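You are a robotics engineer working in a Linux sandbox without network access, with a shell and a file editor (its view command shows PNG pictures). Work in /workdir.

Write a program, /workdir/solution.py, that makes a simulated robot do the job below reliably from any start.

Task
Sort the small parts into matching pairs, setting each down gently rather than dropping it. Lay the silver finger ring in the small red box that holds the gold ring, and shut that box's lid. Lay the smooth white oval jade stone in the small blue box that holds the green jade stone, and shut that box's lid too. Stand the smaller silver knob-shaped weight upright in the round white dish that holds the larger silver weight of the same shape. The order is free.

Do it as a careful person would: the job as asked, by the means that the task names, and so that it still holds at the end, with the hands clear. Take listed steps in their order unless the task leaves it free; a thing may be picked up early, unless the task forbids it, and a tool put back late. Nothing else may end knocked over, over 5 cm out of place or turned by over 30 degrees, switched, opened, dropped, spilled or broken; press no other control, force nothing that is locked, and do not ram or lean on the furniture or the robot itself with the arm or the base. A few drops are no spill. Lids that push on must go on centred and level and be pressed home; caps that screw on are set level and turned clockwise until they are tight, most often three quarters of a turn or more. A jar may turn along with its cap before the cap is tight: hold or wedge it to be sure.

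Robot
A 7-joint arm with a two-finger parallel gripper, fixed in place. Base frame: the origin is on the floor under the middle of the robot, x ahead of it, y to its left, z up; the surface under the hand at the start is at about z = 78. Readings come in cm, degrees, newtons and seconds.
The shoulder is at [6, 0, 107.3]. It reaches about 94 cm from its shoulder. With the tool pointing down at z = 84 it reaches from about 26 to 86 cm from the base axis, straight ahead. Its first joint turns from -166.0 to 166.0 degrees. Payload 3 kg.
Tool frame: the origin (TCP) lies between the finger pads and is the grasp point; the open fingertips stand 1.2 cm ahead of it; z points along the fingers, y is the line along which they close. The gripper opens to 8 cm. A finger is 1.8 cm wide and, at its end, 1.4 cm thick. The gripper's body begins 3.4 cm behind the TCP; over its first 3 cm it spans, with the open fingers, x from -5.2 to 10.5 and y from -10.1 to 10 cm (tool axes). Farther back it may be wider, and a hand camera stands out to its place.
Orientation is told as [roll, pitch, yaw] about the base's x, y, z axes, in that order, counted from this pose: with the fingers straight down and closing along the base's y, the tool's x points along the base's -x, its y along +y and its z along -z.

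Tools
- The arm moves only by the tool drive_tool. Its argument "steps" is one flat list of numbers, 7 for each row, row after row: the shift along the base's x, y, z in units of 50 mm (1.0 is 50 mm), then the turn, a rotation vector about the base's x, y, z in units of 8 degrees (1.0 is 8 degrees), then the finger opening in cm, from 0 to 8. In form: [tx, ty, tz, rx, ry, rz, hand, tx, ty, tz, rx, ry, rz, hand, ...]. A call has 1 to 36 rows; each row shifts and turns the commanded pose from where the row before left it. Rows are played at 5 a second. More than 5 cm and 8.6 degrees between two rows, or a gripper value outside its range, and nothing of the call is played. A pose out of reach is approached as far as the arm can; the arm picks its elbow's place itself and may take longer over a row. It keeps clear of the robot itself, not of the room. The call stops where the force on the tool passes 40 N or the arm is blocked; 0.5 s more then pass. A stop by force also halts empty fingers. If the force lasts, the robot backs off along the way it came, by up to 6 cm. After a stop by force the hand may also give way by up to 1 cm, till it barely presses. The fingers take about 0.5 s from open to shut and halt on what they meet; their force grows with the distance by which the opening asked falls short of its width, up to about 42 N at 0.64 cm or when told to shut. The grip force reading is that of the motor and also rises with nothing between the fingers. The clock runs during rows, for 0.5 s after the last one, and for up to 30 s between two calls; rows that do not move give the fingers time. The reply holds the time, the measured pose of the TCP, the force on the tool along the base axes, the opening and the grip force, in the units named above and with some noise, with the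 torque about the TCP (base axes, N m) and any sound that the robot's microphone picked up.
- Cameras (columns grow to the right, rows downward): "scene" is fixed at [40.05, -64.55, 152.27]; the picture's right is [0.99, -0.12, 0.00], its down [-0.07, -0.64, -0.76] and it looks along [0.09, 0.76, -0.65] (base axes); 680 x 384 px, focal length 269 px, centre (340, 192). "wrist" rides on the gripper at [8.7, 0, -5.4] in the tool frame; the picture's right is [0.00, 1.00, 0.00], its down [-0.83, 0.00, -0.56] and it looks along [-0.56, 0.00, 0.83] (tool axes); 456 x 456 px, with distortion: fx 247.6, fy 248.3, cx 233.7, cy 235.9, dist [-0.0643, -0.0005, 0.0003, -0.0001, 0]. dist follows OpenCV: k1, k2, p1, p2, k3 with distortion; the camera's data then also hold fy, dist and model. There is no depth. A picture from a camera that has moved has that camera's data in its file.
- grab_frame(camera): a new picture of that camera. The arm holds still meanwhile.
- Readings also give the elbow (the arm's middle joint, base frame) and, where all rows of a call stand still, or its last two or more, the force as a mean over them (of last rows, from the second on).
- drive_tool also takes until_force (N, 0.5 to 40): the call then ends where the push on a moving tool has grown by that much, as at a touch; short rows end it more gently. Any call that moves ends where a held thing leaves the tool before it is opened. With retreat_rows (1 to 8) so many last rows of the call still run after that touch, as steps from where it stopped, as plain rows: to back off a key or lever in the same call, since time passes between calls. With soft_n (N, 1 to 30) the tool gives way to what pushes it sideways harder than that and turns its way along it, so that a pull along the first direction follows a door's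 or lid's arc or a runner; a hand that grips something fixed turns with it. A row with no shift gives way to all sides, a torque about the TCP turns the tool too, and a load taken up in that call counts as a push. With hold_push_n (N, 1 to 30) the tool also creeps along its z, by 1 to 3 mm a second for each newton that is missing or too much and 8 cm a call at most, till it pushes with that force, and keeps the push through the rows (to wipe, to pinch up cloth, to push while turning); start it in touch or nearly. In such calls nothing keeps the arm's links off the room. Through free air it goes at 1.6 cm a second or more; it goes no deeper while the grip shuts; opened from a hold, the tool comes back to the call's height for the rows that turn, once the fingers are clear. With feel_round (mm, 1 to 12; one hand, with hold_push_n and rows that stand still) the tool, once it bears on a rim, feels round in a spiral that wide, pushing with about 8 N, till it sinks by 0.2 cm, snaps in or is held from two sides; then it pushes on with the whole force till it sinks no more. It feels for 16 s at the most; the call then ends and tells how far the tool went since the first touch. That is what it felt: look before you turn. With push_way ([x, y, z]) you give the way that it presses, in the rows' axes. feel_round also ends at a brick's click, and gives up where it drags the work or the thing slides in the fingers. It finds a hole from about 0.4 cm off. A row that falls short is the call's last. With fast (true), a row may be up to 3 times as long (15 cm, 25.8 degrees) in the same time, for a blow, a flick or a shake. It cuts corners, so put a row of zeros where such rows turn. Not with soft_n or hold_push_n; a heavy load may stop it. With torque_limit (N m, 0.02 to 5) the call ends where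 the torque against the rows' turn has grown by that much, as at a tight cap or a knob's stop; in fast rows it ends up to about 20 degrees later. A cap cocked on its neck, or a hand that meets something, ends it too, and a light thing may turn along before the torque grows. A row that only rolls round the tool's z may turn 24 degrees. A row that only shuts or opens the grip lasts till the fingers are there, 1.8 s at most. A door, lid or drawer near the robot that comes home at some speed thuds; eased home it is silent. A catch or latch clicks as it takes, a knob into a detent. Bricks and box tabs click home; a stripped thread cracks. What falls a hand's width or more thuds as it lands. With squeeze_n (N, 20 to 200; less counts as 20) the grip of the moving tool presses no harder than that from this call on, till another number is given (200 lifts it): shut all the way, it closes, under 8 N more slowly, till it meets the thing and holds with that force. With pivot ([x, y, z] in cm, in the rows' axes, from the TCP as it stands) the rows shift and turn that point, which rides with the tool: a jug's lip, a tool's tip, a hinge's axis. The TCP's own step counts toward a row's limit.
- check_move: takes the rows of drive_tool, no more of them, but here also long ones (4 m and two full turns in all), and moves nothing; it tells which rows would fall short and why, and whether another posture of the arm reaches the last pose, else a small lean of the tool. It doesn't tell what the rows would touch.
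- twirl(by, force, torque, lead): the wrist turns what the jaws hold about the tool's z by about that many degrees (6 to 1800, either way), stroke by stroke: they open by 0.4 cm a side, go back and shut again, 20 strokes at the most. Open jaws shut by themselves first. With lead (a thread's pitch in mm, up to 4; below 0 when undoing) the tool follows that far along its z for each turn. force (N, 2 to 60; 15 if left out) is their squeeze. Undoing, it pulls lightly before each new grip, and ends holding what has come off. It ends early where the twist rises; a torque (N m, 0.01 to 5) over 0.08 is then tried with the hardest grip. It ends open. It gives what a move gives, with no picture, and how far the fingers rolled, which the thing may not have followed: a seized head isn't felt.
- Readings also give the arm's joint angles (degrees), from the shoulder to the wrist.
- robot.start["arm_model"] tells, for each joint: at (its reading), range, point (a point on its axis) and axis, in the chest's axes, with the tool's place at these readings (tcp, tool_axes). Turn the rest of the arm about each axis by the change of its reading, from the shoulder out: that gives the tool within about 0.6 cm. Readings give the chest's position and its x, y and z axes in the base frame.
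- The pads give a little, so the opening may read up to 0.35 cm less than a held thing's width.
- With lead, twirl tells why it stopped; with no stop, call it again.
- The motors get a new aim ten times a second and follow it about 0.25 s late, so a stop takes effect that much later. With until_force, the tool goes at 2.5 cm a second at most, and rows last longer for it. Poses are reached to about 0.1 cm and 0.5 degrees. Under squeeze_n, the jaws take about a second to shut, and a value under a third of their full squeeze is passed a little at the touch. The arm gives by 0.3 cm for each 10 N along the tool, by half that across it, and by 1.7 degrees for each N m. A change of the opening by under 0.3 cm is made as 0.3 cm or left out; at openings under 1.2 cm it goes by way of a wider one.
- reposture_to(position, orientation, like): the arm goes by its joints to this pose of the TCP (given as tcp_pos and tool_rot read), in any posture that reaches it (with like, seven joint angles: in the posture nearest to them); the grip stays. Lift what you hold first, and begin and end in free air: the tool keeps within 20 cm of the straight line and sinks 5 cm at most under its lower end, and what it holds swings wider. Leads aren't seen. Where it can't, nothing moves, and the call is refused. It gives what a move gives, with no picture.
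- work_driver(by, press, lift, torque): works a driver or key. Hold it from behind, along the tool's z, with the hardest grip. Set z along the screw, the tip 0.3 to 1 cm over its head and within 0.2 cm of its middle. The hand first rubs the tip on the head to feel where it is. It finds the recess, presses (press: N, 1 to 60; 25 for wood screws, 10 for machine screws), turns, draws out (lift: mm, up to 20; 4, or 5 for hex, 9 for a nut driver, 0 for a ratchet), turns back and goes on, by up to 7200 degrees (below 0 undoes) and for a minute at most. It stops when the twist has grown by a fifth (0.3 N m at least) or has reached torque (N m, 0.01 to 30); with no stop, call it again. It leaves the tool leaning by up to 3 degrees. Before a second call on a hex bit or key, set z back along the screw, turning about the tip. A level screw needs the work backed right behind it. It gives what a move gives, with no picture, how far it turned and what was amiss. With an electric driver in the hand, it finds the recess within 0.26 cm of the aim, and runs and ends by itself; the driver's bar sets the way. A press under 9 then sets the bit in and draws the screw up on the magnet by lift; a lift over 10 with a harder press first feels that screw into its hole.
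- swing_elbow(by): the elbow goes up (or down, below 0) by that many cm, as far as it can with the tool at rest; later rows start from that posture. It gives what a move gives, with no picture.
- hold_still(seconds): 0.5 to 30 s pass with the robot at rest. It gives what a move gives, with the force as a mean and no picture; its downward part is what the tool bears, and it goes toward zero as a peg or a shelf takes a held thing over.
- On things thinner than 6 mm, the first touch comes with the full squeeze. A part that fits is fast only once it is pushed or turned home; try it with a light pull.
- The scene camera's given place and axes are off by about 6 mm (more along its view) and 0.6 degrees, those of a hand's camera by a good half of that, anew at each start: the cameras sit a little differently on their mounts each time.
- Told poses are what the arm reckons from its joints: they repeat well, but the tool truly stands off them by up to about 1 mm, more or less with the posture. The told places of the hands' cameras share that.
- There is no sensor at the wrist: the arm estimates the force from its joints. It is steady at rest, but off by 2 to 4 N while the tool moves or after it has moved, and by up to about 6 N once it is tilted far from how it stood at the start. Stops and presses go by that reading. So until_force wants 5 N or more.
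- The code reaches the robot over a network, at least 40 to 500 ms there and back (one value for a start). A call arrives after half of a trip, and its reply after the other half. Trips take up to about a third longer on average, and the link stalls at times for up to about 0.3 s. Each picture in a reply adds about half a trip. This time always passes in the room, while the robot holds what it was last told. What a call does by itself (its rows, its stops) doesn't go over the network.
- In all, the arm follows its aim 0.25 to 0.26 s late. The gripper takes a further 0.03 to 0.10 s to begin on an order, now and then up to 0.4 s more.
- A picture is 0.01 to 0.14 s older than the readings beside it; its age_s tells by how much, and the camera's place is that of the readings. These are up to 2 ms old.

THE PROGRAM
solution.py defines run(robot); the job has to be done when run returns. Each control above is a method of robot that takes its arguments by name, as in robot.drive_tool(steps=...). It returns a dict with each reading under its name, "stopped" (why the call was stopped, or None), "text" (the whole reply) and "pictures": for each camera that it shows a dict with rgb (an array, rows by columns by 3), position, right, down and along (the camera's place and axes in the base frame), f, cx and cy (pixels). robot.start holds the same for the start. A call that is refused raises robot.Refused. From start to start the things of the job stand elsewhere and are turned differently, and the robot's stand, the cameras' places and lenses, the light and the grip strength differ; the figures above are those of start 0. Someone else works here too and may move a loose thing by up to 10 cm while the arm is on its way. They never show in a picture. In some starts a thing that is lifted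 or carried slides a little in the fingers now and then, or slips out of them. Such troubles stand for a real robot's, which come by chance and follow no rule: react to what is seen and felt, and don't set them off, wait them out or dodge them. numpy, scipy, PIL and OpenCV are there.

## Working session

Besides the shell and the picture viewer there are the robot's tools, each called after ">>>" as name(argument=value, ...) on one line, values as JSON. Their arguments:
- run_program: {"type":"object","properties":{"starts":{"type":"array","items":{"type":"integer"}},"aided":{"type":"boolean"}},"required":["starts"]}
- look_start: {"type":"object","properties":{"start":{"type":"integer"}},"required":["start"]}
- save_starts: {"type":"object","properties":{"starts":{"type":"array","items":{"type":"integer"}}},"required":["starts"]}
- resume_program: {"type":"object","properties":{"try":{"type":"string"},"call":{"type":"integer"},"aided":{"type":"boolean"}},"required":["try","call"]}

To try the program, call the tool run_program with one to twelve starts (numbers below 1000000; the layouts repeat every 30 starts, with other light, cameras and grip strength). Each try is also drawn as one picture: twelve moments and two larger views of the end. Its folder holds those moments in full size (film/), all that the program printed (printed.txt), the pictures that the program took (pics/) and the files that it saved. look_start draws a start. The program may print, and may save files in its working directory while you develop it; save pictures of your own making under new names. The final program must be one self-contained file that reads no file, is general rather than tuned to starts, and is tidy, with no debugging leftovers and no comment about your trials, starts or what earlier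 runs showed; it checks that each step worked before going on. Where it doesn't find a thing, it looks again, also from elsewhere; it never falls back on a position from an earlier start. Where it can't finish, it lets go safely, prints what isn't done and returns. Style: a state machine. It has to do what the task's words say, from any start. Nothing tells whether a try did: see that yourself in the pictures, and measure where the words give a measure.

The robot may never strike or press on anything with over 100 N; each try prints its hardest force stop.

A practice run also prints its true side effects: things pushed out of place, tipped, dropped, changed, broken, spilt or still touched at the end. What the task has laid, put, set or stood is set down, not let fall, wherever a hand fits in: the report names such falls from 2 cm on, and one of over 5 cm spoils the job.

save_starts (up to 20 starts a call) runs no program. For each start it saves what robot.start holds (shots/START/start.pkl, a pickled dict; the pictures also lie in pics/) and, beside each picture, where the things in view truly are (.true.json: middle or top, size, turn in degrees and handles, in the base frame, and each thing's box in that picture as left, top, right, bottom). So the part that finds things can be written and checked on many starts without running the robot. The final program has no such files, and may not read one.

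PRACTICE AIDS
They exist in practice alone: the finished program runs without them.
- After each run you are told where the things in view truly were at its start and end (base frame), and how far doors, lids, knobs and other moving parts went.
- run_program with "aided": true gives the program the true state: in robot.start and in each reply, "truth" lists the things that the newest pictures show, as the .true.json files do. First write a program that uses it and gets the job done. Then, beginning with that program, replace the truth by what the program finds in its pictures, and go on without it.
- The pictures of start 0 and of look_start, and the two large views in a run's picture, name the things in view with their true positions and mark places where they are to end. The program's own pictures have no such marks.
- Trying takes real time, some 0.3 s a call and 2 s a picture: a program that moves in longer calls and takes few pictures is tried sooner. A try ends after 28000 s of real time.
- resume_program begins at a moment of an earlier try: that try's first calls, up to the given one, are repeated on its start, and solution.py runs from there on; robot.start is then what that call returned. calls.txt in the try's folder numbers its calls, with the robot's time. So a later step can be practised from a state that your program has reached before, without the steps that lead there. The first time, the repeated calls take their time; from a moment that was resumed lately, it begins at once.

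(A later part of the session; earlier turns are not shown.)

```bash
cd /workdir; ls; cat NOTES* | head -100; wc -l src/*.py; cat src/a_base.py src/b_shapes.py
```

```text
dev
pics
runs
shots
solution.py
src
start0
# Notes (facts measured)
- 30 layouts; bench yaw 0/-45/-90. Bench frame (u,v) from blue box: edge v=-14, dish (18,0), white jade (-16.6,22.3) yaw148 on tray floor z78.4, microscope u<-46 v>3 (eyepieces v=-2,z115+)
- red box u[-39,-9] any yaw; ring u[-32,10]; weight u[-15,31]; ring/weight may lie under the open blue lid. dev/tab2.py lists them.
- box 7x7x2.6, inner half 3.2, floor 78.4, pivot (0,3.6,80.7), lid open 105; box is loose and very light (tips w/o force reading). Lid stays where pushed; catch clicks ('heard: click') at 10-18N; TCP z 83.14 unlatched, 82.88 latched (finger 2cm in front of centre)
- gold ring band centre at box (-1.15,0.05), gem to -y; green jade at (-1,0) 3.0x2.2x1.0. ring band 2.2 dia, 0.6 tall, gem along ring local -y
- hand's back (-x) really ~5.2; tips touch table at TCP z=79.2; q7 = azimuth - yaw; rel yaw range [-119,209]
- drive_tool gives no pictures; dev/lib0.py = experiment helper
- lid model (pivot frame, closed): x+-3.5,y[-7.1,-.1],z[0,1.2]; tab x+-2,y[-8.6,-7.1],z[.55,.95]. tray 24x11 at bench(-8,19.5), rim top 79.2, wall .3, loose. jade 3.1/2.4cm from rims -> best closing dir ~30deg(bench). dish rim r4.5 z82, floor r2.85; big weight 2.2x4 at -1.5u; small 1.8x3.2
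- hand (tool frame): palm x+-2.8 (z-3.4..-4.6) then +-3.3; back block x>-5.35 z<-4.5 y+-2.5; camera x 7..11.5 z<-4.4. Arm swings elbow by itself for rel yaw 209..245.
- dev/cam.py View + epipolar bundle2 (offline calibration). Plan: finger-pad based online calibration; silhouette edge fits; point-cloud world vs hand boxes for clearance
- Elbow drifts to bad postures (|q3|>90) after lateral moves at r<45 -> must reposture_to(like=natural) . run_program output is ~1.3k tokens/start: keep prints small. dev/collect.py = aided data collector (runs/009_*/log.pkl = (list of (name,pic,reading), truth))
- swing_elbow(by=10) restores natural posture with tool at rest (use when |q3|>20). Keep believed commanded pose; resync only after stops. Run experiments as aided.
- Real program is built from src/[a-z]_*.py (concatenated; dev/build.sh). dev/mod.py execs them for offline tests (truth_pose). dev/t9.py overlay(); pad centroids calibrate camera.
  109 src/a_base.py
   92 src/b_shapes.py
  227 src/c_vision.py
  118 src/d_arm.py
  166 src/e_scene.py
  173 src/f_plan.py
  338 src/g_job.py
 1223 total
"""Pairs the small parts: silver ring to the red box, white jade to the blue box, small weight to the dish.

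The wrist camera surveys the bench, every thing is found by fitting its outline to the pictures, and each
grasp, set-down and route is chosen against a height map of what was seen. A state machine (Sorter) does
one pairing after the other and checks each step. Lengths are in cm and angles in degrees.

A thing's pose is (x, y, z of its foot, yaw). A tool pose is (x, y, z, yaw, lean): the hand camera rides
behind the heading `yaw`, and a positive lean swings the fingertips forward along that heading.
"""
import functools
import itertools
from dataclasses import dataclass, field

import cv2
import numpy as np
from scipy.ndimage import maximum_filter
from scipy.optimize import least_squares
from scipy.spatial import cKDTree
from scipy.spatial.transform import Rotation

TABLE = 78.0
SHOULDER = np.array([6.0, 0.0, 107.3])
UP = np.array([0.0, 0.0, 1.0])


class Setback(Exception):
    """A step did not work out; the state machine decides how to go on."""


# ---------------------------------------------------------------- geometry

def heading(angle):
    """Level unit vectors (x, y, 0) at the given angles."""
    angle = np.radians(angle)
    return np.stack([np.cos(angle), np.sin(angle), 0 * angle], -1)


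def azimuth(point):
    offset = np.asarray(point)[..., :2] - SHOULDER[:2]
    return np.degrees(np.arctan2(offset[..., 1], offset[..., 0]))


def spacing(a, b):
    """Level distance between points."""
    return np.linalg.norm(np.asarray(a)[..., :2] - np.asarray(b)[..., :2], axis=-1)


def wrapped(angle, centre=0.0):
    return (angle - centre + 180) % 360 - 180 + centre


def turn(axis, angle):
    return Rotation.from_euler(axis, angle, degrees=True).as_matrix()


def tool_axes(yaw, lean):
    return turn("z", yaw) @ turn("y", -lean) @ np.diag([-1.0, 1.0, -1.0])


def placed(points, pose):
    """Points of a thing's own frame in the base frame."""
    return np.asarray(points) @ turn("z", pose[3]).T + pose[:3]


def span(low, high, step):
    """Even steps of at most `step` from low to high, both included."""
    return np.linspace(low, high, int(np.ceil(abs(high - low) / step - 1e-9)) + 1)


def lattice(*axes):
    return np.stack(np.meshgrid(*axes, indexing="ij"), -1).reshape(-1, len(axes))


def block(x, y, z, step=0.1):
    return lattice(span(*x, step), span(*y, step), span(*z, step))


def lathe(*profile, step=0.07):
    """Points on the surface of revolution through the (radius, height) pairs."""
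    profile = np.array(profile, float)
    rows = [profile[:1]] + [np.linspace(a, b, 2 + int(np.linalg.norm(b - a) / step))
                            for a, b in zip(profile, profile[1:])]
    return np.vstack([r * heading(span(0, 360, min(15, 57 * step / max(r, step)))) + z * UP
                      for r, z in np.vstack(rows)])


def pebble(length, width, height, step=0.07):
    """Points on an ellipsoid that rests on z = 0."""
    arc = np.radians(span(0, 180, 22.5))
    return lathe(*zip(np.sin(arc) / 2, (1 - np.cos(arc)) / 2), step=step / length) * [length, width, height]


def fingers(opening, step):
    """Points of the two fingers in the tool frame: a straight tip, then a shank that thickens."""
    tip = block((-0.9, 0.9), (0, 1.4), (-0.7, 1.2), step)
    shank = block((-1.0, 1.0), (0, 1), (-3.4, -0.7), step / 2.7)
    shank[:, 1] *= np.interp(shank[:, 2], (-3.4, -0.7), (2.7, 1.4))
    finger = np.vstack([tip, shank]) + [0, opening / 2, 0]
    return [finger, finger * [1, -1, 1]]


HAND_BODY = np.vstack([
    block((-2.8, 2.8), (-10.2, 10.2), (-4.6, -3.4), 0.4),
    block((-3.3, 3.3), (-10.2, 10.2), (-10.0, -4.6), 0.4),
    block((-5.35, 7.0), (-3.0, 3.0), (-10.0, -4.5), 0.4),
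    block((6.8, 11.5), (-2.0, 2.0), (-9.0, -4.4), 0.4),
    block((-6.0, 6.0), (-6.0, 6.0), (-30.0, -10.0), 0.5)])


# ---------------------------------------------------------------- the things

def ramp(value, zero, one):
    return np.clip((value - zero) / (one - zero), 0, 1)


# Paints: how well (0 to 1) a pixel's log red, green and blue, relative to the bench, fit a material.
PAINTS = {
    "red": lambda r, g, b: ramp(r - np.maximum(g, b), 0.25, 0.55),
    "blue": lambda r, g, b: ramp(b - np.maximum(r, g), 0.15, 0.4),
    "green": lambda r, g, b: ramp(g - np.maximum(r, b), 0.1, 0.35),
    "gold": lambda r, g, b: ramp(g - b, 0.0, 0.25),
    "silver": lambda r, g, b: ramp(np.ptp([r, g, b], axis=0), 0.45, 0.25) * ramp(g, -1.9, -1.3),
    "white": lambda r, g, b: ramp(np.ptp([r, g, b], axis=0), 0.35, 0.2) * ramp(g, -1.0, -0.5),
    "black": lambda r, g, b: ramp(np.max([r, g, b], axis=0), -1.0, -1.4),
    "any": lambda r, g, b: ramp(g, -9.0, -8.0),
}

FLOOR = 0.4                                # thickness of the floors of boxes, dish and tray
HINGE = np.array([0.0, 3.6, 2.7])          # in a box's frame; the lid opens toward +y
LID_TOP = 1.2                              # the shut lid's top above the hinge
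LID_OPEN = 105
COARSE = 99.0                              # a step that leaves only the corners of a solid


@dataclass(eq=False)
class Shape:
    """One way a thing can look."""
    surface: np.ndarray      # dense points, for collisions
    solids: list             # (points of a convex solid, its paint), the uppermost first
    radius: float            # of the roughly round blot that it makes ...
    level: float             # ... at this height
    paint: str = None        # of that blot, if its colour alone gives it away
    period: float = 0        # it looks the same after this turn; 0 if it is round
    least: float = 0.2       # the lowest outline score that counts as a find
    tilt: float = 0          # of a box's lid, or of a weight that has fallen over
    grip_level: float = 0    # height at which the pads take it
    grip_turns: list = ()    # (the tool's yaw against the thing's, what that costs)
    widths: tuple = ()       # the jaws' opening lies between these when they hold it


def box_shape(paint, angle):
    def lid(step):
        parts = block((-2, 2), (-8.6, -7.1), (0.55, 0.95), step), block((-3.5, 3.5), (-7.1, -0.1), (0, 1.1), step)
        return [part @ turn("x", -angle).T + HINGE for part in parts]

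    base = block((-3.5, 3.5), (-3.5, 3.5), (2.6, 2.6), 0.07)
    base[np.linalg.norm(np.maximum(np.abs(base[:, :2]) - 2.7, 0), axis=1) < 0.49, 2] = FLOOR
    solids = lid(COARSE) + [block((-3.44, 3.44), (-3.44, 3.44), (0.1, 2.55), COARSE)]
    return Shape(np.vstack([base, *lid(0.1)]), [(solid, paint) for solid in solids],
                 radius=3.9, level=2.0, paint=paint, period=360, tilt=angle)


def ring_shape(band_paint, gem_paint):
    gem = pebble(0.75, 0.75, 0.8) + [0, -1.22, 0]
    solids = [(lathe((0.88, 0.52)), band_paint), (lathe((1.11, 0.52)), band_paint), (gem, gem_paint)]
    return Shape(np.vstack([lathe((0.9, 0.6), (1.1, 0.6), (1.1, 0)), gem]), solids,
                 radius=1.1, level=0.4, period=360, grip_level=0.4, widths=(1.6, 2.8),
                 grip_turns=[(end + off, 0.03 * abs(off)) for end in (90, 270) for off in range(-24, 25, 8)])


def jade_shape(size, paint):
    return Shape(pebble(*size), [(pebble(*size, step=0.4), paint)],
                 radius=(size[0] + size[1]) / 4, level=size[2] / 2, period=180, grip_level=size[2] / 2, widths=(1.3, 3.3),
                 grip_turns=[(end + off, 0.04 * abs(off)) for end in (0, 180) for off in range(-30, 31, 5)])


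def weight_shape(scale):
    top, knob, body = [(0.58, 3.22)], [(0.73, 3.12), (0.73, 2.9)], [(0.89, 2.2), (0.89, 0)]
    solids = [(lathe(*part, step=COARSE) * scale, "silver") for part in (top, knob, body[:1], body)]
    return Shape(lathe((0, 3.2), *top, *knob, *body) * scale, solids, radius=0.8 * scale, level=2.6 * scale,
                 grip_level=1.8, widths=(1.1, 2.2), grip_turns=[(angle, 0) for angle in range(0, 360, 10)])


def dish_shape():
    inner, outer, foot = (4.3, 4.1), (4.6, 4.1), (3.9, 0)
    solids = [(lathe(*part, step=COARSE), "silver") for part in ([inner], [outer], [outer, foot])]
    return Shape(lathe((0, FLOOR), (3.55, FLOOR), inner, outer), solids, radius=4.5, level=4.1)


@dataclass(eq=False)
class Thing:
    name: str
    shapes: list                # the ways it can look, the expected one first
    foot: float = TABLE         # height at which it is first looked for
    pose: np.ndarray = None     # None while it is not found
    shape: Shape = None

    def points(self):
        return placed(self.shape.surface, self.pose)
```

```bash
cd /workdir; cat src/c_vision.py src/d_arm.py
```

```text
# ---------------------------------------------------------------- vision

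WIN, FAINT = 13, 0.02
CAMERA_SEAT = np.array([8.66, 0.0, -5.41])
CAMERA_AXES = np.array([[0, 1, 0], [-0.827, 0, -0.562], [-0.562, 0, 0.827]]).T
OPEN_PADS = np.array([[0.12, -4.45, 0.16], [0.12, 4.45, 0.16]])   # middles of the pads with the jaws wide open


class View:
    """A wrist picture. `mount` is the shared correction (shift, rotation vector) of the camera's seat."""

    def __init__(self, picture, opening, mount, load=None):
        self.rgb, self.mount = picture["rgb"], mount
        self.told_origin = np.array(picture["position"], float)
        axes = np.array([picture["right"], picture["down"], picture["along"]], float).T
        self.told_axes = Rotation.from_matrix(axes).as_matrix()
        self.focal = np.array([picture["f"], picture.get("fy", picture["f"])])
        self.centre = np.array([picture["cx"], picture["cy"]])
        self.distortion = np.array(picture.get("dist", [0.0] * 5), float)
        self.apply_mount()
        self.clear = self._beside_hand(opening, load)
        self.smooth = cv2.GaussianBlur(self.rgb.astype(np.float32), (0, 0), 0.9)
        self.smooth /= np.percentile(self.smooth[self.clear], 70, axis=0)
        self.layers = {}

    def apply_mount(self):
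        self.origin = self.told_origin + self.told_axes @ self.mount[:3]
        self.axes = self.told_axes @ Rotation.from_rotvec(self.mount[3:]).as_matrix()

    def _beside_hand(self, opening, load):
        """Mask of the pixels that the hand does not cover."""
        covered = np.zeros(self.rgb.shape[:2], np.uint8)
        tip = block((-1.2, 1.2), (-0.3, 1.9), (-0.9, 1.7), COARSE)
        root = block((-1.4, 1.6), (-0.3, 3.2), (-3.4, -3.4), COARSE)
        finger = np.vstack([tip, root]) + [0, opening / 2, 0]
        for solid in [finger, finger * [1, -1, 1]] + ([] if load is None else [1.2 * load]):
            corners = self.project_hand(solid, self.mount).astype(np.int32)
            cv2.fillConvexPoly(covered, cv2.convexHull(corners), 1)
        covered[int(0.91 * len(covered)):] = 1
        return covered == 0

    def _pixels(self, local):
        flat = local[..., :2] / np.maximum(local[..., 2:], 1e-3)
        r2 = np.minimum((flat ** 2).sum(-1, keepdims=True), 3.5)
        k1, k2 = self.distortion[:2]
        return (flat * (1 + r2 * (k1 + r2 * k2)) * self.focal + self.centre)

    def project(self, points):
        return self._pixels((points - self.origin) @ self.axes).astype(np.float32)

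    def project_hand(self, points, mount):
        """Pixels of points given in the tool frame."""
        return self._pixels(((points - CAMERA_SEAT) @ CAMERA_AXES - mount[:3])
                            @ Rotation.from_rotvec(mount[3:]).as_matrix())

    def sights(self, pixels):
        """Unit rays through the pixels, in the camera's axes."""
        matrix = np.array([[self.focal[0], 0, self.centre[0]], [0, self.focal[1], self.centre[1]], [0, 0, 1]])
        flat = cv2.undistortPointsIter(np.asarray(pixels, float).reshape(-1, 1, 2), matrix, self.distortion,
                                       None, None, (cv2.TERM_CRITERIA_COUNT, 20, 0)).reshape(-1, 2)
        rays = np.column_stack([flat, np.ones(len(flat))])
        return rays / np.linalg.norm(rays, axis=1, keepdims=True)

    def paint(self, name):
        if name not in self.layers:
            tones = np.log(self.smooth + 0.05).transpose(2, 0, 1)
            self.layers[name] = np.where(self.clear, PAINTS[name](*tones), np.nan).astype(np.float32)
        return self.layers[name]

    def edges(self, blur):
        """Per pixel (cos, sin) of twice the gradient's angle, of length near 1 on the crest of an edge."""
        blur = round(blur)
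        if blur not in self.layers:
            gx, gy = (cv2.Sobel(self.smooth, cv2.CV_32F, dx, 1 - dx) / 8 for dx in (1, 0))
            xx, yy, xy = (gx * gx).mean(2), (gy * gy).mean(2), (gx * gy).mean(2)
            slope = np.sqrt(xx + yy) + 1e-6
            crest = cv2.dilate(slope, np.ones((3, 3))) * cv2.dilate(slope, np.ones((WIN, WIN)))
            faint = FAINT * (self.smooth.mean(2) + 0.15)
            layer = np.dstack([xx - yy, 2 * xy]) / (slope * np.sqrt(crest + faint ** 2))[..., None]
            if blur:
                layer = cv2.GaussianBlur(layer, (0, 0), blur) * np.float32(np.hypot(1, blur / 2))
            layer[~self.clear] = np.nan
            self.layers[blur] = layer
        return self.layers[blur]

    def shows(self, point):
        return bool(np.isfinite(sample(self.paint("any"), self.project(np.reshape(point, (1, 1, 3))))).all())


def sample(layer, pixels):
    """The layer's values at a table of pixels; NaN outside the picture."""
    return cv2.remap(layer, pixels.astype(np.float32), None, cv2.INTER_LINEAR, borderValue=(np.nan,) * 3)


def pad_pixels(views):
    """Middles of the two black finger pads, which stay sharp in the mean of many pictures."""
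    grey, middles = np.mean([view.smooth.mean(2) for view in views], axis=0), []
    for u, v in views[0].project_hand(OPEN_PADS, np.zeros(6)).astype(int):
        patch = grey[v - 50:v + 50, u - 50:u + 50]
        dark = patch < 0.55 * np.percentile(patch, 10) + 0.45 * np.percentile(patch, 65)
        dark = cv2.morphologyEx(dark.astype(np.uint8), cv2.MORPH_OPEN, np.ones((5, 5)))
        _, labels, _, centroids = cv2.connectedComponentsWithStats(dark)
        middles.append(centroids[np.bincount(labels[40:60, 40:60].ravel(), minlength=2)[1:].argmax() + 1] + [u - 50, v - 50])
    return np.array(middles)


def feature_pairs(views):
    """For features seen in two pictures: the pictures' indices (n, 2) and the rays to them (n, 2, 3)."""
    sift, features, pairs, rays = cv2.SIFT_create(contrastThreshold=0.015), {}, [], []
    for index, view in enumerate(views):
        grey = np.clip(170 * view.smooth.mean(2), 0, 255).astype(np.uint8)
        keys, codes = sift.detectAndCompute(grey, cv2.erode(view.clear.astype(np.uint8), np.ones((15, 15))))
        if len(keys) > 2:
            features[index] = view.sights([np.subtract(key.pt, 0.25) for key in keys]), codes
    for i, j in itertools.combinations(features, 2):
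        if 3 < np.linalg.norm(views[i].origin - views[j].origin) < 45:
            for best, second in cv2.BFMatcher().knnMatch(features[i][1], features[j][1], k=2):
                if best.distance < 0.75 * second.distance:
                    pairs.append((i, j))
                    rays.append((features[i][0][best.queryIdx], features[j][0][best.trainIdx]))
    return np.reshape(pairs, (-1, 2)).astype(int), np.reshape(rays, (-1, 2, 3))


def calibrate(views, mount):
    """Corrects `mount` so that the pads show where they are and the rays to each feature meet."""
    pads, (pairs, rays) = pad_pixels(views), feature_pairs(views)
    axes = np.array([view.told_axes for view in views])[pairs]
    origins = np.array([view.told_origin for view in views])[pairs]
    doubt = np.array([0.3, 0.3, 0.4, 0.006, 0.006, 0.006])

    def residuals(guess, scale):
        world = np.einsum("nkij,nkj->nki", axes, rays @ Rotation.from_rotvec(guess[3:]).as_matrix().T)
        ends = origins + axes @ guess[:3]
        normals = np.cross((ends[:, 1] - ends[:, 0])[:, None], world)
        miss = views[0].focal[0] * (normals[:, 0] * world[:, 1]).sum(1) / np.linalg.norm(normals, axis=(1, 2))
        return np.concatenate([0.3 * miss / np.hypot(1, miss / scale), guess / doubt,
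                               4 * (views[0].project_hand(OPEN_PADS, guess) - pads).ravel()])

    for scale in (3.0, 1.0):
        mount[:] = least_squares(residuals, mount, x_scale=doubt, args=(scale,)).x
    for view in views:
        view.apply_mount()


def alignment(view, pixels, along, blur):
    """From -1 to 1: whether edges at the pixels run in the directions `along`."""
    twice = 2 * np.arctan2(along[..., 1], along[..., 0])
    found = sample(view.edges(blur), pixels)
    return -found[..., 0] * np.cos(twice) - found[..., 1] * np.sin(twice)


def outline_scores(shape, view, pose, shifts, blur):
    """How well the picture shows the shape's outline and paints at `pose` moved by each of `shifts`."""
    middle = pose[:3] + shape.level * UP
    offsets = (view.project(middle + shifts) - view.project(middle))[:, None]
    blur *= view.focal[0] / np.linalg.norm(middle - view.origin)
    hulls, edges, painted = [], [], 1.0
    for solid, paint in shape.solids:
        hull = cv2.convexHull(view.project(placed(solid, pose)))[:, 0]
        loop = np.vstack([hull, hull[:1]])
        length = np.concatenate([[0], np.cumsum(np.linalg.norm(np.diff(loop, axis=0), axis=1))])
        marks = (np.arange(32)[:, None] + [0.3, 0.7]) / 32 * length[-1]
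        ends = np.stack([np.interp(marks, length, loop[:, 0]), np.interp(marks, length, loop[:, 1])], -1)
        points, along = ends.mean(1), ends[:, 1] - ends[:, 0]
        free = [all(cv2.pointPolygonTest(other, tuple(point), True) < -0.5 for other in hulls) for point in points]
        hulls.append(hull)
        if any(free):
            edges.append(alignment(view, points[free] + offsets, along[free], blur))
            inside = sample(view.paint(paint), 0.55 * points[free] + 0.45 * points.mean(0) + offsets)
            painted = np.minimum(painted, np.nan_to_num(inside, nan=0.8).mean(1))
    edges = np.hstack(edges)
    seen = np.where(np.isfinite(edges), 1.0, 0.4).sum(1)
    return np.nansum(edges, axis=1) / seen * (0.15 + 0.85 * painted)


def fit(shape, views, pose, slack, yaw_slack=180, free_height=False):
    """The best (score, pose) of the shape within about `slack` of `pose`."""
    step = min(max(0.12 * shape.radius, slack / 12), 0.5)
    yaw_step = 15 if shape.period else 0
    half = min(yaw_slack, shape.period / 2)
    sideways, turns, score = span(-slack, slack, step), span(-half, half, 15), 0.0
    for stage in range(5):
        sight = np.mean([(pose[:3] - view.origin) / (pose[2] - view.origin[2]) for view in views], axis=0)
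        heights = step * np.arange(-4, 5, 2) if free_height and stage else [0]
        shifts = lattice(sideways, sideways, heights) @ np.array([[1, 0, 0], [0, 1, 0], sight])
        scores = np.array([np.mean([outline_scores(shape, view, pose + [0, 0, 0, angle], shifts, 0.6 * step)
                                    for view in views], axis=0) for angle in turns])
        i, j = np.unravel_index(np.argmax(scores), scores.shape)
        pose, score = pose + [*shifts[j], turns[i]], scores[i, j]
        step, yaw_step = step / 2, yaw_step / 2
        sideways, turns = step * np.arange(-3, 4), np.unique(yaw_step * np.arange(-1, 2))
    return score, pose


def blots(shape, view, foot, allowed, most):
    """Up to `most` places where the picture shows a round outline, or a patch of paint, of the shape's size."""
    cell = min(shape.radius / 4, 0.4)
    ticks = np.arange(-28, 28, cell)
    below = view.origin + 10 * view.axes[:, 2] * [1, 1, 0]
    grid = lattice(below[0] + ticks, below[1] + ticks, [foot + shape.level]).reshape(len(ticks), -1, 3)
    ways = heading(np.arange(0, 360, 18))
    if shape.paint:
        patch = np.nan_to_num(sample(view.paint(shape.paint), view.project(grid)))
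        strength = cv2.GaussianBlur(patch, (0, 0), 0.6 * shape.radius / cell)
    else:
        middles, strength = view.project(grid), 0.0
        per_cm = [view.project(grid + axis) - middles for axis in np.eye(3)[:2]]
        for x, y, _ in ways:
            rim = view.project(grid + shape.radius * np.array([x, y, 0]))
            strength += np.nan_to_num(alignment(view, rim, x * per_cm[1] - y * per_cm[0], 2)) / len(ways)
    peaks = (strength == maximum_filter(strength, int(2 * shape.radius / cell))) & (strength > 0.15)
    spots = grid[peaks][np.argsort(-strength[peaks])] - shape.level * UP
    return list(spots[allowed(spots)][:most])


def search(shape, views, foot, allowed, most=8):
    """All fits of the shape at the blots in the pictures, as (score, pose), the best first."""
    tried, finds = [], []
    for spot in (spot for view in views for spot in blots(shape, view, foot, allowed, most)):
        seeing = sorted((view for view in views if view.shows(spot + shape.level * UP)),
                        key=lambda view: spacing(view.origin, spot))
        if seeing and all(spacing(spot, other) > 0.6 * shape.radius for other in tried):
            tried.append(spot)
            finds.append(fit(shape, seeing[:3], np.append(spot, 0), min(0.8 * shape.radius, 3.0)))
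    return sorted(finds, key=lambda find: -find[0])


# ---------------------------------------------------------------- the arm

SQUEEZE = 20


def wrist_reach(poses):
    """Distance from the shoulder to the wrist's centre at the tool poses."""
    poses = np.atleast_2d(poses)
    lean = np.radians(poses[:, 4:])
    along = heading(poses[:, 3]) * np.sin(lean) - UP * np.cos(lean)
    back = SHOULDER - (poses[:, :3] - 20.7 * along)
    axial = (back * along).sum(1)
    return np.hypot(axial, np.linalg.norm(back - axial[:, None] * along, axis=1) - 8.8)


def strain(poses):
    """Cost of the arm's posture at the tool poses; infinite where it cannot take them."""
    poses = np.atleast_2d(poses)
    reach, twist = wrist_reach(poses), np.abs(poses[:, 3] - azimuth(poses) - 48)
    possible = (reach < 71.4) & (twist < 182) & (spacing(poses, SHOULDER) > 25)
    return np.where(possible, 1.5 * np.maximum(reach - 70.4, 0) + 0.06 * np.maximum(twist - 150, 0), np.inf)


def tool_pose(position, yaw, lean=0.0):
    """A tool pose with the yaw counted the way the wrist can turn to it."""
    return np.array([*position[:3], wrapped(yaw, azimuth(position) + 48), lean])


def raised(pose, height):
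    return np.array([*pose[:2], height, *pose[3:]])


def between(a, b, shift, angle):
    """The poses after a on the way to b, at most `shift` and `angle` apart."""
    count = max(1, np.linalg.norm((b - a)[:3]) / shift, np.linalg.norm((b - a)[3:]) / angle)
    return np.linspace(a, b, int(np.ceil(count)) + 1)[1:]


class Arm:
    def __init__(self, robot):
        self.robot, self.reading = robot, robot.start
        self.mount = np.zeros(6)
        self.opening = 8.0          # as last commanded
        self.load = None            # points of the held part in the tool frame
        self.clicks = 0
        self._adopt_reading()

    def _adopt_reading(self):
        """Takes the measured pose as the one that the next rows start from."""
        position = self.reading["tcp_pos"]
        self.axes = turn("xyz", self.reading["tool_rot"]) @ tool_axes(0, 0)
        yaw = np.degrees(np.arctan2(-self.axes[0, 1], self.axes[1, 1]))
        yaw = wrapped(yaw, azimuth(position) - self.reading["joint angles"][6])
        self.pose = np.array([*position, yaw, np.degrees(np.arcsin(self.axes[:, 2] @ heading(yaw)))])

    @property
    def width(self):
        return self.reading["gripper_width"]

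    def _call(self, control, **arguments):
        try:
            self.reading = control(**arguments)
        except self.robot.Refused as refusal:
            raise Setback(f"the robot refused: {refusal}") from refusal
        self.clicks += "click" in self.reading["text"]

    def _play(self, poses, **options):
        """Drives through the poses; False if the robot stopped before the last."""
        for first in range(0, len(poses), 36):
            rows, position, axes = [], self.pose[:3], self.axes
            for pose in poses[first:first + 36]:
                spin = Rotation.from_matrix(tool_axes(*pose[3:]) @ axes.T).as_rotvec(degrees=True)
                rows += [*(pose[:3] - position) / 5, *spin / 8, self.opening]
                position, axes = pose[:3], tool_axes(*pose[3:])
            self._call(self.robot.drive_tool, steps=[float(value) for value in rows], squeeze_n=SQUEEZE, **options)
            if self.reading["stopped"] or np.linalg.norm(position - self.reading["tcp_pos"]) > 0.5:
                self._adopt_reading()
                return False
            self.pose, self.axes = pose, axes
        return True

    def _through(self, goals, pace):
        ends = [self.pose, *goals]
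        return np.vstack([between(a, b, pace, 7.0) for a, b in zip(ends, ends[1:])])

    def move(self, *goals, pace=3.0):
        """Moves through the goals, `pace` cm a row."""
        if not self._play(self._through(goals, pace)):
            raise Setback(self.reading["stopped"] or "the arm fell short of its goal")

    def feel(self, *goals, force=6, pace=0.3):
        """Moves through the goals until the tool meets something; True if it did."""
        return not self._play(self._through(goals, pace), until_force=force)

    def rise(self, height):
        """Goes straight up, after a touch too."""
        if self.pose[2] < height - 2:
            self._play(self._through([raised(self.pose, self.pose[2] + 2)], 0.7))
            if np.linalg.norm(self.pose[:3] - self.reading["tcp_pos"]) > 0.2:
                self._adopt_reading()
        if self.pose[2] < height:
            self.move(raised(self.pose, height), pace=2.0)

    def grip(self, opening):
        if opening != self.opening:
            self.opening = float(np.clip(opening, 0, 8))
            self._play([self.pose] * 2)

    def lift_elbow(self):
        """Undoes the sideways drift of the elbow, which would shorten the reach."""
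        if abs(self.reading["joint angles"][2]) > 22 and abs(self.pose[3] - azimuth(self.pose) - 48) < 145:
            self._call(self.robot.swing_elbow, by=15)

    def look(self):
        picture = self.robot.grab_frame(camera="wrist")["pictures"]["wrist"]
        return View(picture, self.width, self.mount, self.load)
```

```bash
cd /workdir; cat src/e_scene.py src/f_plan.py
```

```text
# ---------------------------------------------------------------- the scene

def bench_edge(views):
    """The bench's front edge as a pose: its point nearest to the shoulder, x along it and y into the bench."""
    distances, along = np.arange(15, 65, 0.5), np.arange(-45, 46, 3.0)
    line = lattice(along, distances, [0]).reshape(len(along), -1, 3)
    foot, best = np.array([*SHOULDER[:2], TABLE]), (-np.inf, None)
    shades = [np.where(view.clear, np.log(view.smooth.mean(2) + 0.05), np.nan) for view in views]
    for yaw in np.arange(-180, 180):
        points = placed(line, [*foot, yaw])
        shade = np.vstack([sample(layer, view.project(points)) for view, layer in zip(views, shades)])
        rises = np.nansum(np.tanh(shade[:, 2:] - shade[:, :-2]), axis=0)
        if rises.max() > best[0]:
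            best = rises.max(), np.array([*foot + distances[rises.argmax() + 1] * heading(yaw + 90), yaw])
    return best[1]


def stereo_points(views):
    """Points in space from a row of equally turned pictures, each checked against both its neighbours."""
    matcher = cv2.StereoSGBM_create(0, 192, 5, P1=200, P2=1600, disp12MaxDiff=1, uniquenessRatio=10,
                                    speckleWindowSize=60, speckleRange=2, mode=cv2.STEREO_SGBM_MODE_HH)
    focal, (rows, columns) = views[0].focal[0], views[0].clear.shape
    right = views[-1].origin - views[0].origin
    right *= np.sign(right @ views[0].axes[:, 0]) / np.linalg.norm(right)
    down = np.cross(views[0].axes[:, 2], right)
    v, u = np.indices((rows, columns))[..., None]
    rays = ((u - columns / 2) * right + (v - rows / 2) * down) / focal + np.cross(right, down)
    pixels = [view.project(view.origin + rays) for view in views]
    greys = [np.clip(200 * np.sqrt(np.nan_to_num(sample(view.smooth, uv)).mean(2)), 0, 255).astype(np.uint8)
             for view, uv in zip(views, pixels)]

    def nearness(i, j):
        base = (views[j].origin - views[i].origin) @ right
        flip = 1 if base > 0 else -1
        pair = [np.pad(greys[k][:, ::flip], ((0, 0), (192, 0))) for k in (i, j)]
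        return matcher.compute(*pair)[:, 192:][:, ::flip] / 16 / abs(base)

    points = [np.empty((0, 3))]
    for i in range(1, len(views) - 1):
        a, b = nearness(i, i - 1), nearness(i, i + 1)
        textured = cv2.blur(np.abs(cv2.Sobel(greys[i], cv2.CV_32F, 1, 0)), (3, 3)) > 20
        good = (a > 2) & (np.abs(a - b) < 0.2) & textured & np.isfinite(sample(views[i].paint("any"), pixels[i]))
        points.append(views[i].origin + rays[good] * (2 * focal / (a + b)[good])[:, None])
    return np.vstack(points)


def black_points(views, edge):
    """Points over the bench that are black from everywhere: bodies too dark for stereo."""
    points = placed(lattice(np.arange(-80, 81), np.arange(0, 40), np.arange(4, 23)), edge).reshape(161, -1, 3)
    black = np.array([sample(view.paint("black"), view.project(points)) for view in views])
    return points[((black > 0.5).sum(0) >= 3) & ~(black < 0.5).any(0)]


def clutter_points(view, part):
    """Whatever shows edges on the ground close around the part, taken to be as high as a rim or a stone."""
    ticks = np.arange(-6, 6, 0.1)
    ground = (lattice(ticks, ticks, [0]) + part.pose[:3]).reshape(len(ticks), -1, 3)
    pixels = view.project(ground)
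    plan = cv2.GaussianBlur(np.log(sample(view.smooth, pixels) + 0.1), (0, 0), 1.0)
    slope = np.sqrt(sum((step ** 2).mean(2) for step in np.gradient(plan, 0.1, axis=(0, 1))))
    own = np.zeros(view.clear.shape, np.float32)
    cv2.fillConvexPoly(own, cv2.convexHull(view.project(part.points()).astype(np.int32)), 1)
    own = cv2.dilate(np.nan_to_num(sample(own, pixels)), disk(5))
    seen = cv2.erode(np.isfinite(sample(view.paint("any"), pixels)).astype(np.uint8), disk(3))
    return ground[(slope > 0.3) & (own == 0) & (seen > 0)] + 0.9 * UP


def disk(radius):
    size = 2 * round(radius) + 1
    return cv2.getStructuringElement(cv2.MORPH_ELLIPSE, (size, size))


@dataclass(eq=False)
class Pairing:
    """One part of the job: `part` goes into `holder`, beside its `mate`."""
    part: Thing
    holder: Thing
    mate: Thing
    has_lid: bool = True
    inside: bool = False
    shut: bool = False
    setbacks: int = 0

    @property
    def done(self):
        return self.inside and (self.shut or not self.has_lid)


class Scene:
    """What is known of the bench."""

    def __init__(self):
        def box(name, paint):
            return Thing(name, [box_shape(paint, angle) for angle in (LID_OPEN, 0, 80, 55, 25)])

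        self.pairings = [
            Pairing(Thing("white jade", [jade_shape((3.2, 1.9, 1.1), "white")], TABLE + FLOOR),
                    box("blue box", "blue"), Thing("green jade", [jade_shape((3.0, 2.2, 1.0), "green")])),
            Pairing(Thing("silver ring", [ring_shape("silver", "blue")]),
                    box("red box", "red"), Thing("gold ring", [ring_shape("gold", "green")])),
            Pairing(Thing("small weight", [weight_shape(1.0)]),
                    Thing("white dish", [dish_shape()]), Thing("large weight", [weight_shape(1.24)]), has_lid=False)]
        self.holders = [pairing.holder for pairing in self.pairings]
        self.parts = [pairing.part for pairing in self.pairings]
        self.things = self.holders + self.parts + [pairing.mate for pairing in self.pairings]
        self.edge = None
        self.fixtures = np.empty((0, 3))

    def on_bench(self, points):
        """Points in the frame of the bench's edge."""
        return (np.asarray(points)[..., :3] - self.edge[:3]) @ turn("z", self.edge[3])

    def points(self):
        return np.vstack([self.fixtures] + [thing.points() for thing in self.things if thing.pose is not None])

    def note_fixtures(self, views):
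        """Keeps everything tall that is not one of the holders."""
        points = np.vstack([stereo_points(views), black_points(views, self.edge)])
        keep = (points[:, 2] > TABLE + 2) & (self.on_bench(points)[:, 1] > 0) & (spacing(points, SHOULDER) < 110)
        for holder in self.holders:
            if holder.pose is not None:
                keep &= cKDTree(holder.points()).query(points, distance_upper_bound=3)[0] > 2.5
        self.fixtures = points[keep]
        self.fixtures[self.fixtures[:, 2] > TABLE + 17, 2] = TABLE + 50     # their tops were out of sight

    def _may_lie(self, thing, spots):
        fine = (self.on_bench(spots)[:, 1] > -1) & (spacing(spots, SHOULDER) < 93)
        for other in self.holders + self.parts:
            if other is not thing and other.pose is not None:
                fine &= spacing(spots, other.pose) > other.shape.radius
        return fine

    def find(self, thing, views, near=None, within=16):
        """Searches the pictures for the thing, anywhere or close to a point."""
        def allowed(spots):
            return self._may_lie(thing, spots) & (True if near is None else spacing(spots, near) < within)

        finds = [(score / shape.least, pose, shape) for shape in thing.shapes[:2]
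                 for score, pose in search(shape, views, thing.foot, allowed) if allowed(pose[None])[0]]
        return self._accept(thing, finds)

    def _accept(self, thing, finds):
        merit, pose, shape = max(finds, key=lambda find: find[0], default=(0, None, None))
        if merit >= 1:
            thing.pose, thing.shape = pose, shape
        return merit >= 1

    def follow(self, thing, views):
        """Updates the thing's pose from the newest of the pictures, and the others if it has not moved."""
        before, finds = thing.pose, []
        for shape in thing.shapes:
            score, pose = fit(shape, views[-1:], before, 1.2, 30)
            finds.append((score / shape.least, pose, shape))
        if not (self._accept(thing, finds) or self.find(thing, views[-1:], near=before)):
            return False
        if len(views) > 1 and spacing(thing.pose, before) < 0.5:
            thing.pose = fit(thing.shape, views, thing.pose, 0.2, 0, free_height=thing in self.parts)[1]
        return True

    def find_inside(self, thing, holder, views):
        """Searches the holder's floor for the thing."""
        shape = thing.shapes[0]
        score, pose = fit(shape, views, holder.pose + [0, 0, FLOOR, 0], 2.3)
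        return self._accept(thing, [(score / shape.least, pose, shape)])


# ---------------------------------------------------------------- planning

# Clearances that are tried, and what it costs to go without each.
FINGER_MARGINS, FINGER_COSTS = np.array([0.1, 0.2, 0.3, 0.5, 0.8]), np.array([np.inf, 3, 1.5, 0.7, 0.3])
BODY_MARGINS, BODY_COSTS = np.array([0.8, 1.6, 2.8, 5.2]), np.array([np.inf, 4, 1.5, 0.5])
CRUISE = TABLE + 15          # the tool's height on its way, clear of the open lids
CLOSE_LOOK = 5.0             # the last picture is taken this far above a goal
TIP_GAP = 0.13               # between the fingertips and the ground in a grasp
LEANS = (0, 5, 10, 15, 20, 25, -10, -20, -30, -40)


class Relief:
    """Height maps of a cloud of points, one for each margin by which it is grown sideways."""

    def __init__(self, points, cell, margins):
        self.cell, self.corner = cell, points[:, :2].min(0) - margins[-1] - 1
        cells = np.round((points[:, :2] - self.corner) / cell).astype(int)
        top = np.full(cells.max(0) + int((margins[-1] + 1) / cell), TABLE, np.float32)
        np.maximum.at(top, tuple(cells.T), points[:, 2].astype(np.float32))
        self.maps = np.stack([cv2.dilate(top, disk(margin / cell)) for margin in margins], -1)

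    def lowest(self, underside, positions, yaw):
        """Per position and margin, the lowest tool height at which `underside` stays above the map."""
        spots = np.asarray(positions)[:, None, :2] + (underside @ turn("z", yaw).T)[:, :2]
        cells = np.clip(np.round((spots - self.corner) / self.cell).astype(int), 0, np.array(self.maps.shape[:2]) - 1)
        return (self.maps[cells[..., 0], cells[..., 1]] - underside[:, 2:].astype(np.float32)).max(1)


def underside(points, lean, cell):
    """The lowest of the tool-frame points in each cell of the ground, with the tool at yaw 0."""
    points = points @ tool_axes(0, lean).T
    cells = np.floor(points[:, :2] / cell).astype(int) @ [1, 1000]
    order = np.lexsort((points[:, 2] - 0.01 * np.abs(points[:, :2]).sum(1), cells))
    return points[order[np.unique(cells[order], return_index=True)[1]]]


@functools.lru_cache(maxsize=None)
def body_underside(lean):
    return underside(HAND_BODY, lean, 1.0)


@functools.lru_cache(maxsize=None)
def finger_underside(lean, opening):
    return underside(np.vstack(fingers(opening, 0.15)), lean, 0.25)


def tip_depth(lean):
    """How far the fingertips' lowest edge lies below the TCP."""
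    return 1.2 * np.cos(np.radians(lean)) + 0.9 * abs(np.sin(np.radians(lean)))


@dataclass(order=True)
class Plan:
    cost: float
    pose: np.ndarray = field(compare=False)
    opening: float = field(compare=False, default=0.0)


class Planner:
    """Chooses tool poses and routes among the given obstacle points, for a tool that is now at `start`."""

    def __init__(self, points, start):
        points = np.vstack([points, [*start[:2], TABLE]])
        self.start = start
        self.fine, self.coarse = Relief(points, 0.1, FINGER_MARGINS), Relief(points, 0.4, BODY_MARGINS)

    def hand_cost(self, poses):
        """Cost of the posture and of the hand's body being close to things, for equally turned poses."""
        lowest = self.coarse.lowest(body_underside(round(poses[0, 4])), poses, poses[0, 3])
        tight = poses[:, 2:3] < lowest + 0.8 * np.minimum(BODY_MARGINS, 2)
        effort = 0.003 * abs(poses[0, 3] - self.start[3]) + 0.05 * abs(poses[0, 4])
        return strain(poses) + np.where(tight, BODY_COSTS, 0).sum(1) + effort

    def finger_cost(self, poses, opening):
        lowest = self.fine.lowest(finger_underside(round(poses[0, 4]), round(opening, 1)), poses, poses[0, 3])
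        return np.where(poses[:, 2:3] < lowest, FINGER_COSTS, 0).sum(1)

    def grasp(self, part, lean):
        """The best grasp of the part at this lean."""
        best, shape = Plan(np.inf, None), part.shape
        sin, cos = np.sin(np.radians(lean)), np.cos(np.radians(lean))
        ahead, aside = lattice([0, -0.3, 0.3], [0, -0.15, 0.15]).T
        # How far toward the fingertips the part lies, given that these must stay above the ground.
        depth = np.maximum(0.55, (ahead * sin + TIP_GAP + tip_depth(lean) - shape.grip_level) / cos)
        offsets = np.column_stack([ahead * cos + depth * sin, aside, ahead * sin - depth * cos])
        off_centre = 1.5 * np.abs(ahead) + 2 * np.abs(aside) + 12 * np.maximum(depth - 1.02, 0)
        for angle, awkwardness in shape.grip_turns:
            base = tool_pose(part.pose[:3] + shape.grip_level * UP, part.pose[3] + angle, lean)
            poses = base - np.pad(offsets @ turn("z", base[3]).T, ((0, 0), (0, 2)))
            costs = awkwardness + off_centre + self.hand_cost(poses)
            width = 2 * np.abs(shape.surface @ heading(angle + 90)).max()
            for spare in (0.5, 0.7, 1.1, 1.8) if costs.min() < best.cost else ():
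                total = costs + self.finger_cost(poses, width + spare)
                best = min(best, Plan(total.min(), poses[total.argmin()], round(width + spare, 1)))
        return best

    def release(self, holder, load, lean, level):
        """The best pose for letting go of `load` in the holder; `level` asks that it stands on the floor."""
        best, width = Plan(np.inf, None), np.ptp(load[:, 1])
        part, hand = underside(load, lean, 0.25), finger_underside(lean, round(width + 0.45, 1))
        resting = holder.pose[2] + FLOOR - part[:, 2].min()
        ticks = np.arange(-2.4, 2.41, 0.15)
        spots = placed(lattice(ticks, ticks, [0]), holder.pose)
        for angle in np.arange(0, 360, 7.5):
            poses = np.tile(tool_pose(raised(holder.pose, resting), holder.pose[3] + angle, lean), (len(spots), 1))
            poses[:, :2] = spots[:, :2] - (part.mean(0) @ turn("z", poses[0, 3]).T)[:2]
            if self.hand_cost(poses[::61] + [0, 0, 1.2, 0, 0]).min() >= best.cost:
                continue
            alone = self.fine.lowest(part, poses, poses[0, 3])
            fits = alone[:, 0] < resting + (0.05 if level else 1.0)
            if not fits.any():
                continue
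            poses, alone = poses[fits], alone[fits]
            heights = np.maximum(alone, self.fine.lowest(hand, poses, poses[0, 3]))
            drops = heights - resting
            costs = np.append(np.cumsum(FINGER_COSTS[:0:-1])[::-1], 0) + 3 * drops + 2 * (alone[:, :1] - resting)
            costs[drops > (0.05 if level else 1.25)] = np.inf
            poses[:, 2] = heights[np.arange(len(poses)), costs.argmin(1)] + 0.15
            total = costs.min(1) + self.hand_cost(poses) + 0.05 * spacing(poses, holder.pose)
            best = min(best, Plan(total.min(), poses[total.argmin()]))
        return best

    def lid_push(self, box):
        """The best pose for the shut fingers to start pushing the box's lid from."""
        best = Plan(np.inf, None)
        for angle, lean in itertools.product(range(0, 360, 15), (0, 10, 20, -10, -20)):
            path = lid_path(box, tool_pose(box.pose, box.pose[3] + angle, lean))
            facing = 1 - np.sin(np.radians(angle))
            cost = self.hand_cost(path[:1])[0] + self.finger_cost(path[:1], 0)[0] + strain(path).max() + 0.6 * facing
            best = min(best, Plan(cost + (self.hand_cost(path).max() > 1e9) * 5, path[0]))
        return best

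    def vantage(self, point, used):
        """A pose for looking down on the point, with the camera away from the places `used` before."""
        best = Plan(np.inf, None)
        for yaw, lean, offset in itertools.product(range(0, 360, 15), (0, -15, 15), (3, 7, 12)):
            camera = raised(point, CRUISE)[:3] - offset * heading(yaw)
            pose = tool_pose(raised(camera - tool_axes(yaw, lean) @ CAMERA_SEAT, CRUISE), yaw, lean)
            stale = sum(max(0, 9 - spacing(camera, other)) for other in used)
            best = min(best, Plan(self.hand_cost(pose[None])[0] + 0.15 * offset + stale, pose))
        return best

    def route(self, goal):
        """The poses to go through from the start to the goal, both at about cruising height."""
        start, best = self.start, (np.inf, None)
        middle = (start + goal) / 2
        inward = np.append(heading(azimuth(middle)), [0, 0])
        spots = [start, goal] + [end - pull * inward for end in (start, middle, goal) for pull in (8, 18)]
        routes = [[goal]] + [[np.append(spot[:3], start[3:]), np.append(spot[:3], goal[3:]), goal] for spot in spots]
        for stops in routes:
            ends = [start, *stops]
            poses = np.vstack([between(a, b, 3, 12) for a, b in zip(ends, ends[1:])])
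            lowest = np.vstack([self.coarse.lowest(body_underside(5 * round(pose[4] / 5)), [pose], pose[3])
                                for pose in poses])
            tight = np.where(poses[:, 2:3] < lowest + 0.6, np.minimum(BODY_COSTS, 100), 0).sum(1)
            cost = tight.max() + 0.2 * tight.sum() + strain(poses).max() + 0.05 * len(poses)
            best = min(best, (cost, stops), key=lambda option: option[0])
        if best[0] > 100:
            raise Setback("there is no free way")
        return best[1]


def lid_path(box, tool):
    """Poses, turned like `tool`, that lead the shut fingertips along the arc of the lid's back."""
    corners = block((-0.9, 0.9), (-1.4, 1.4), (1.2, 1.2), COARSE) @ tool_axes(tool[3] - box.pose[3], tool[4]).T
    leading = corners[np.argmin(corners[:, 1] + corners[:, 2])] * [0, 1, 1]
    arc = [turn("x", -angle) @ [0, -6.0, LID_TOP] + HINGE for angle in span(min(box.shape.tilt, 90), 4, 5)]
    behind = turn("x", -box.shape.tilt) @ [0, -8.6, 0.95] + HINGE
    start = [0, behind[1] + 0.9, arc[0][2]] if box.shape.tilt > 75 else arc[0] + UP
    positions = placed(np.array([start, *arc]) - leading, box.pose)
    return np.column_stack([positions, np.tile(tool[3:], (len(positions), 1))])
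```

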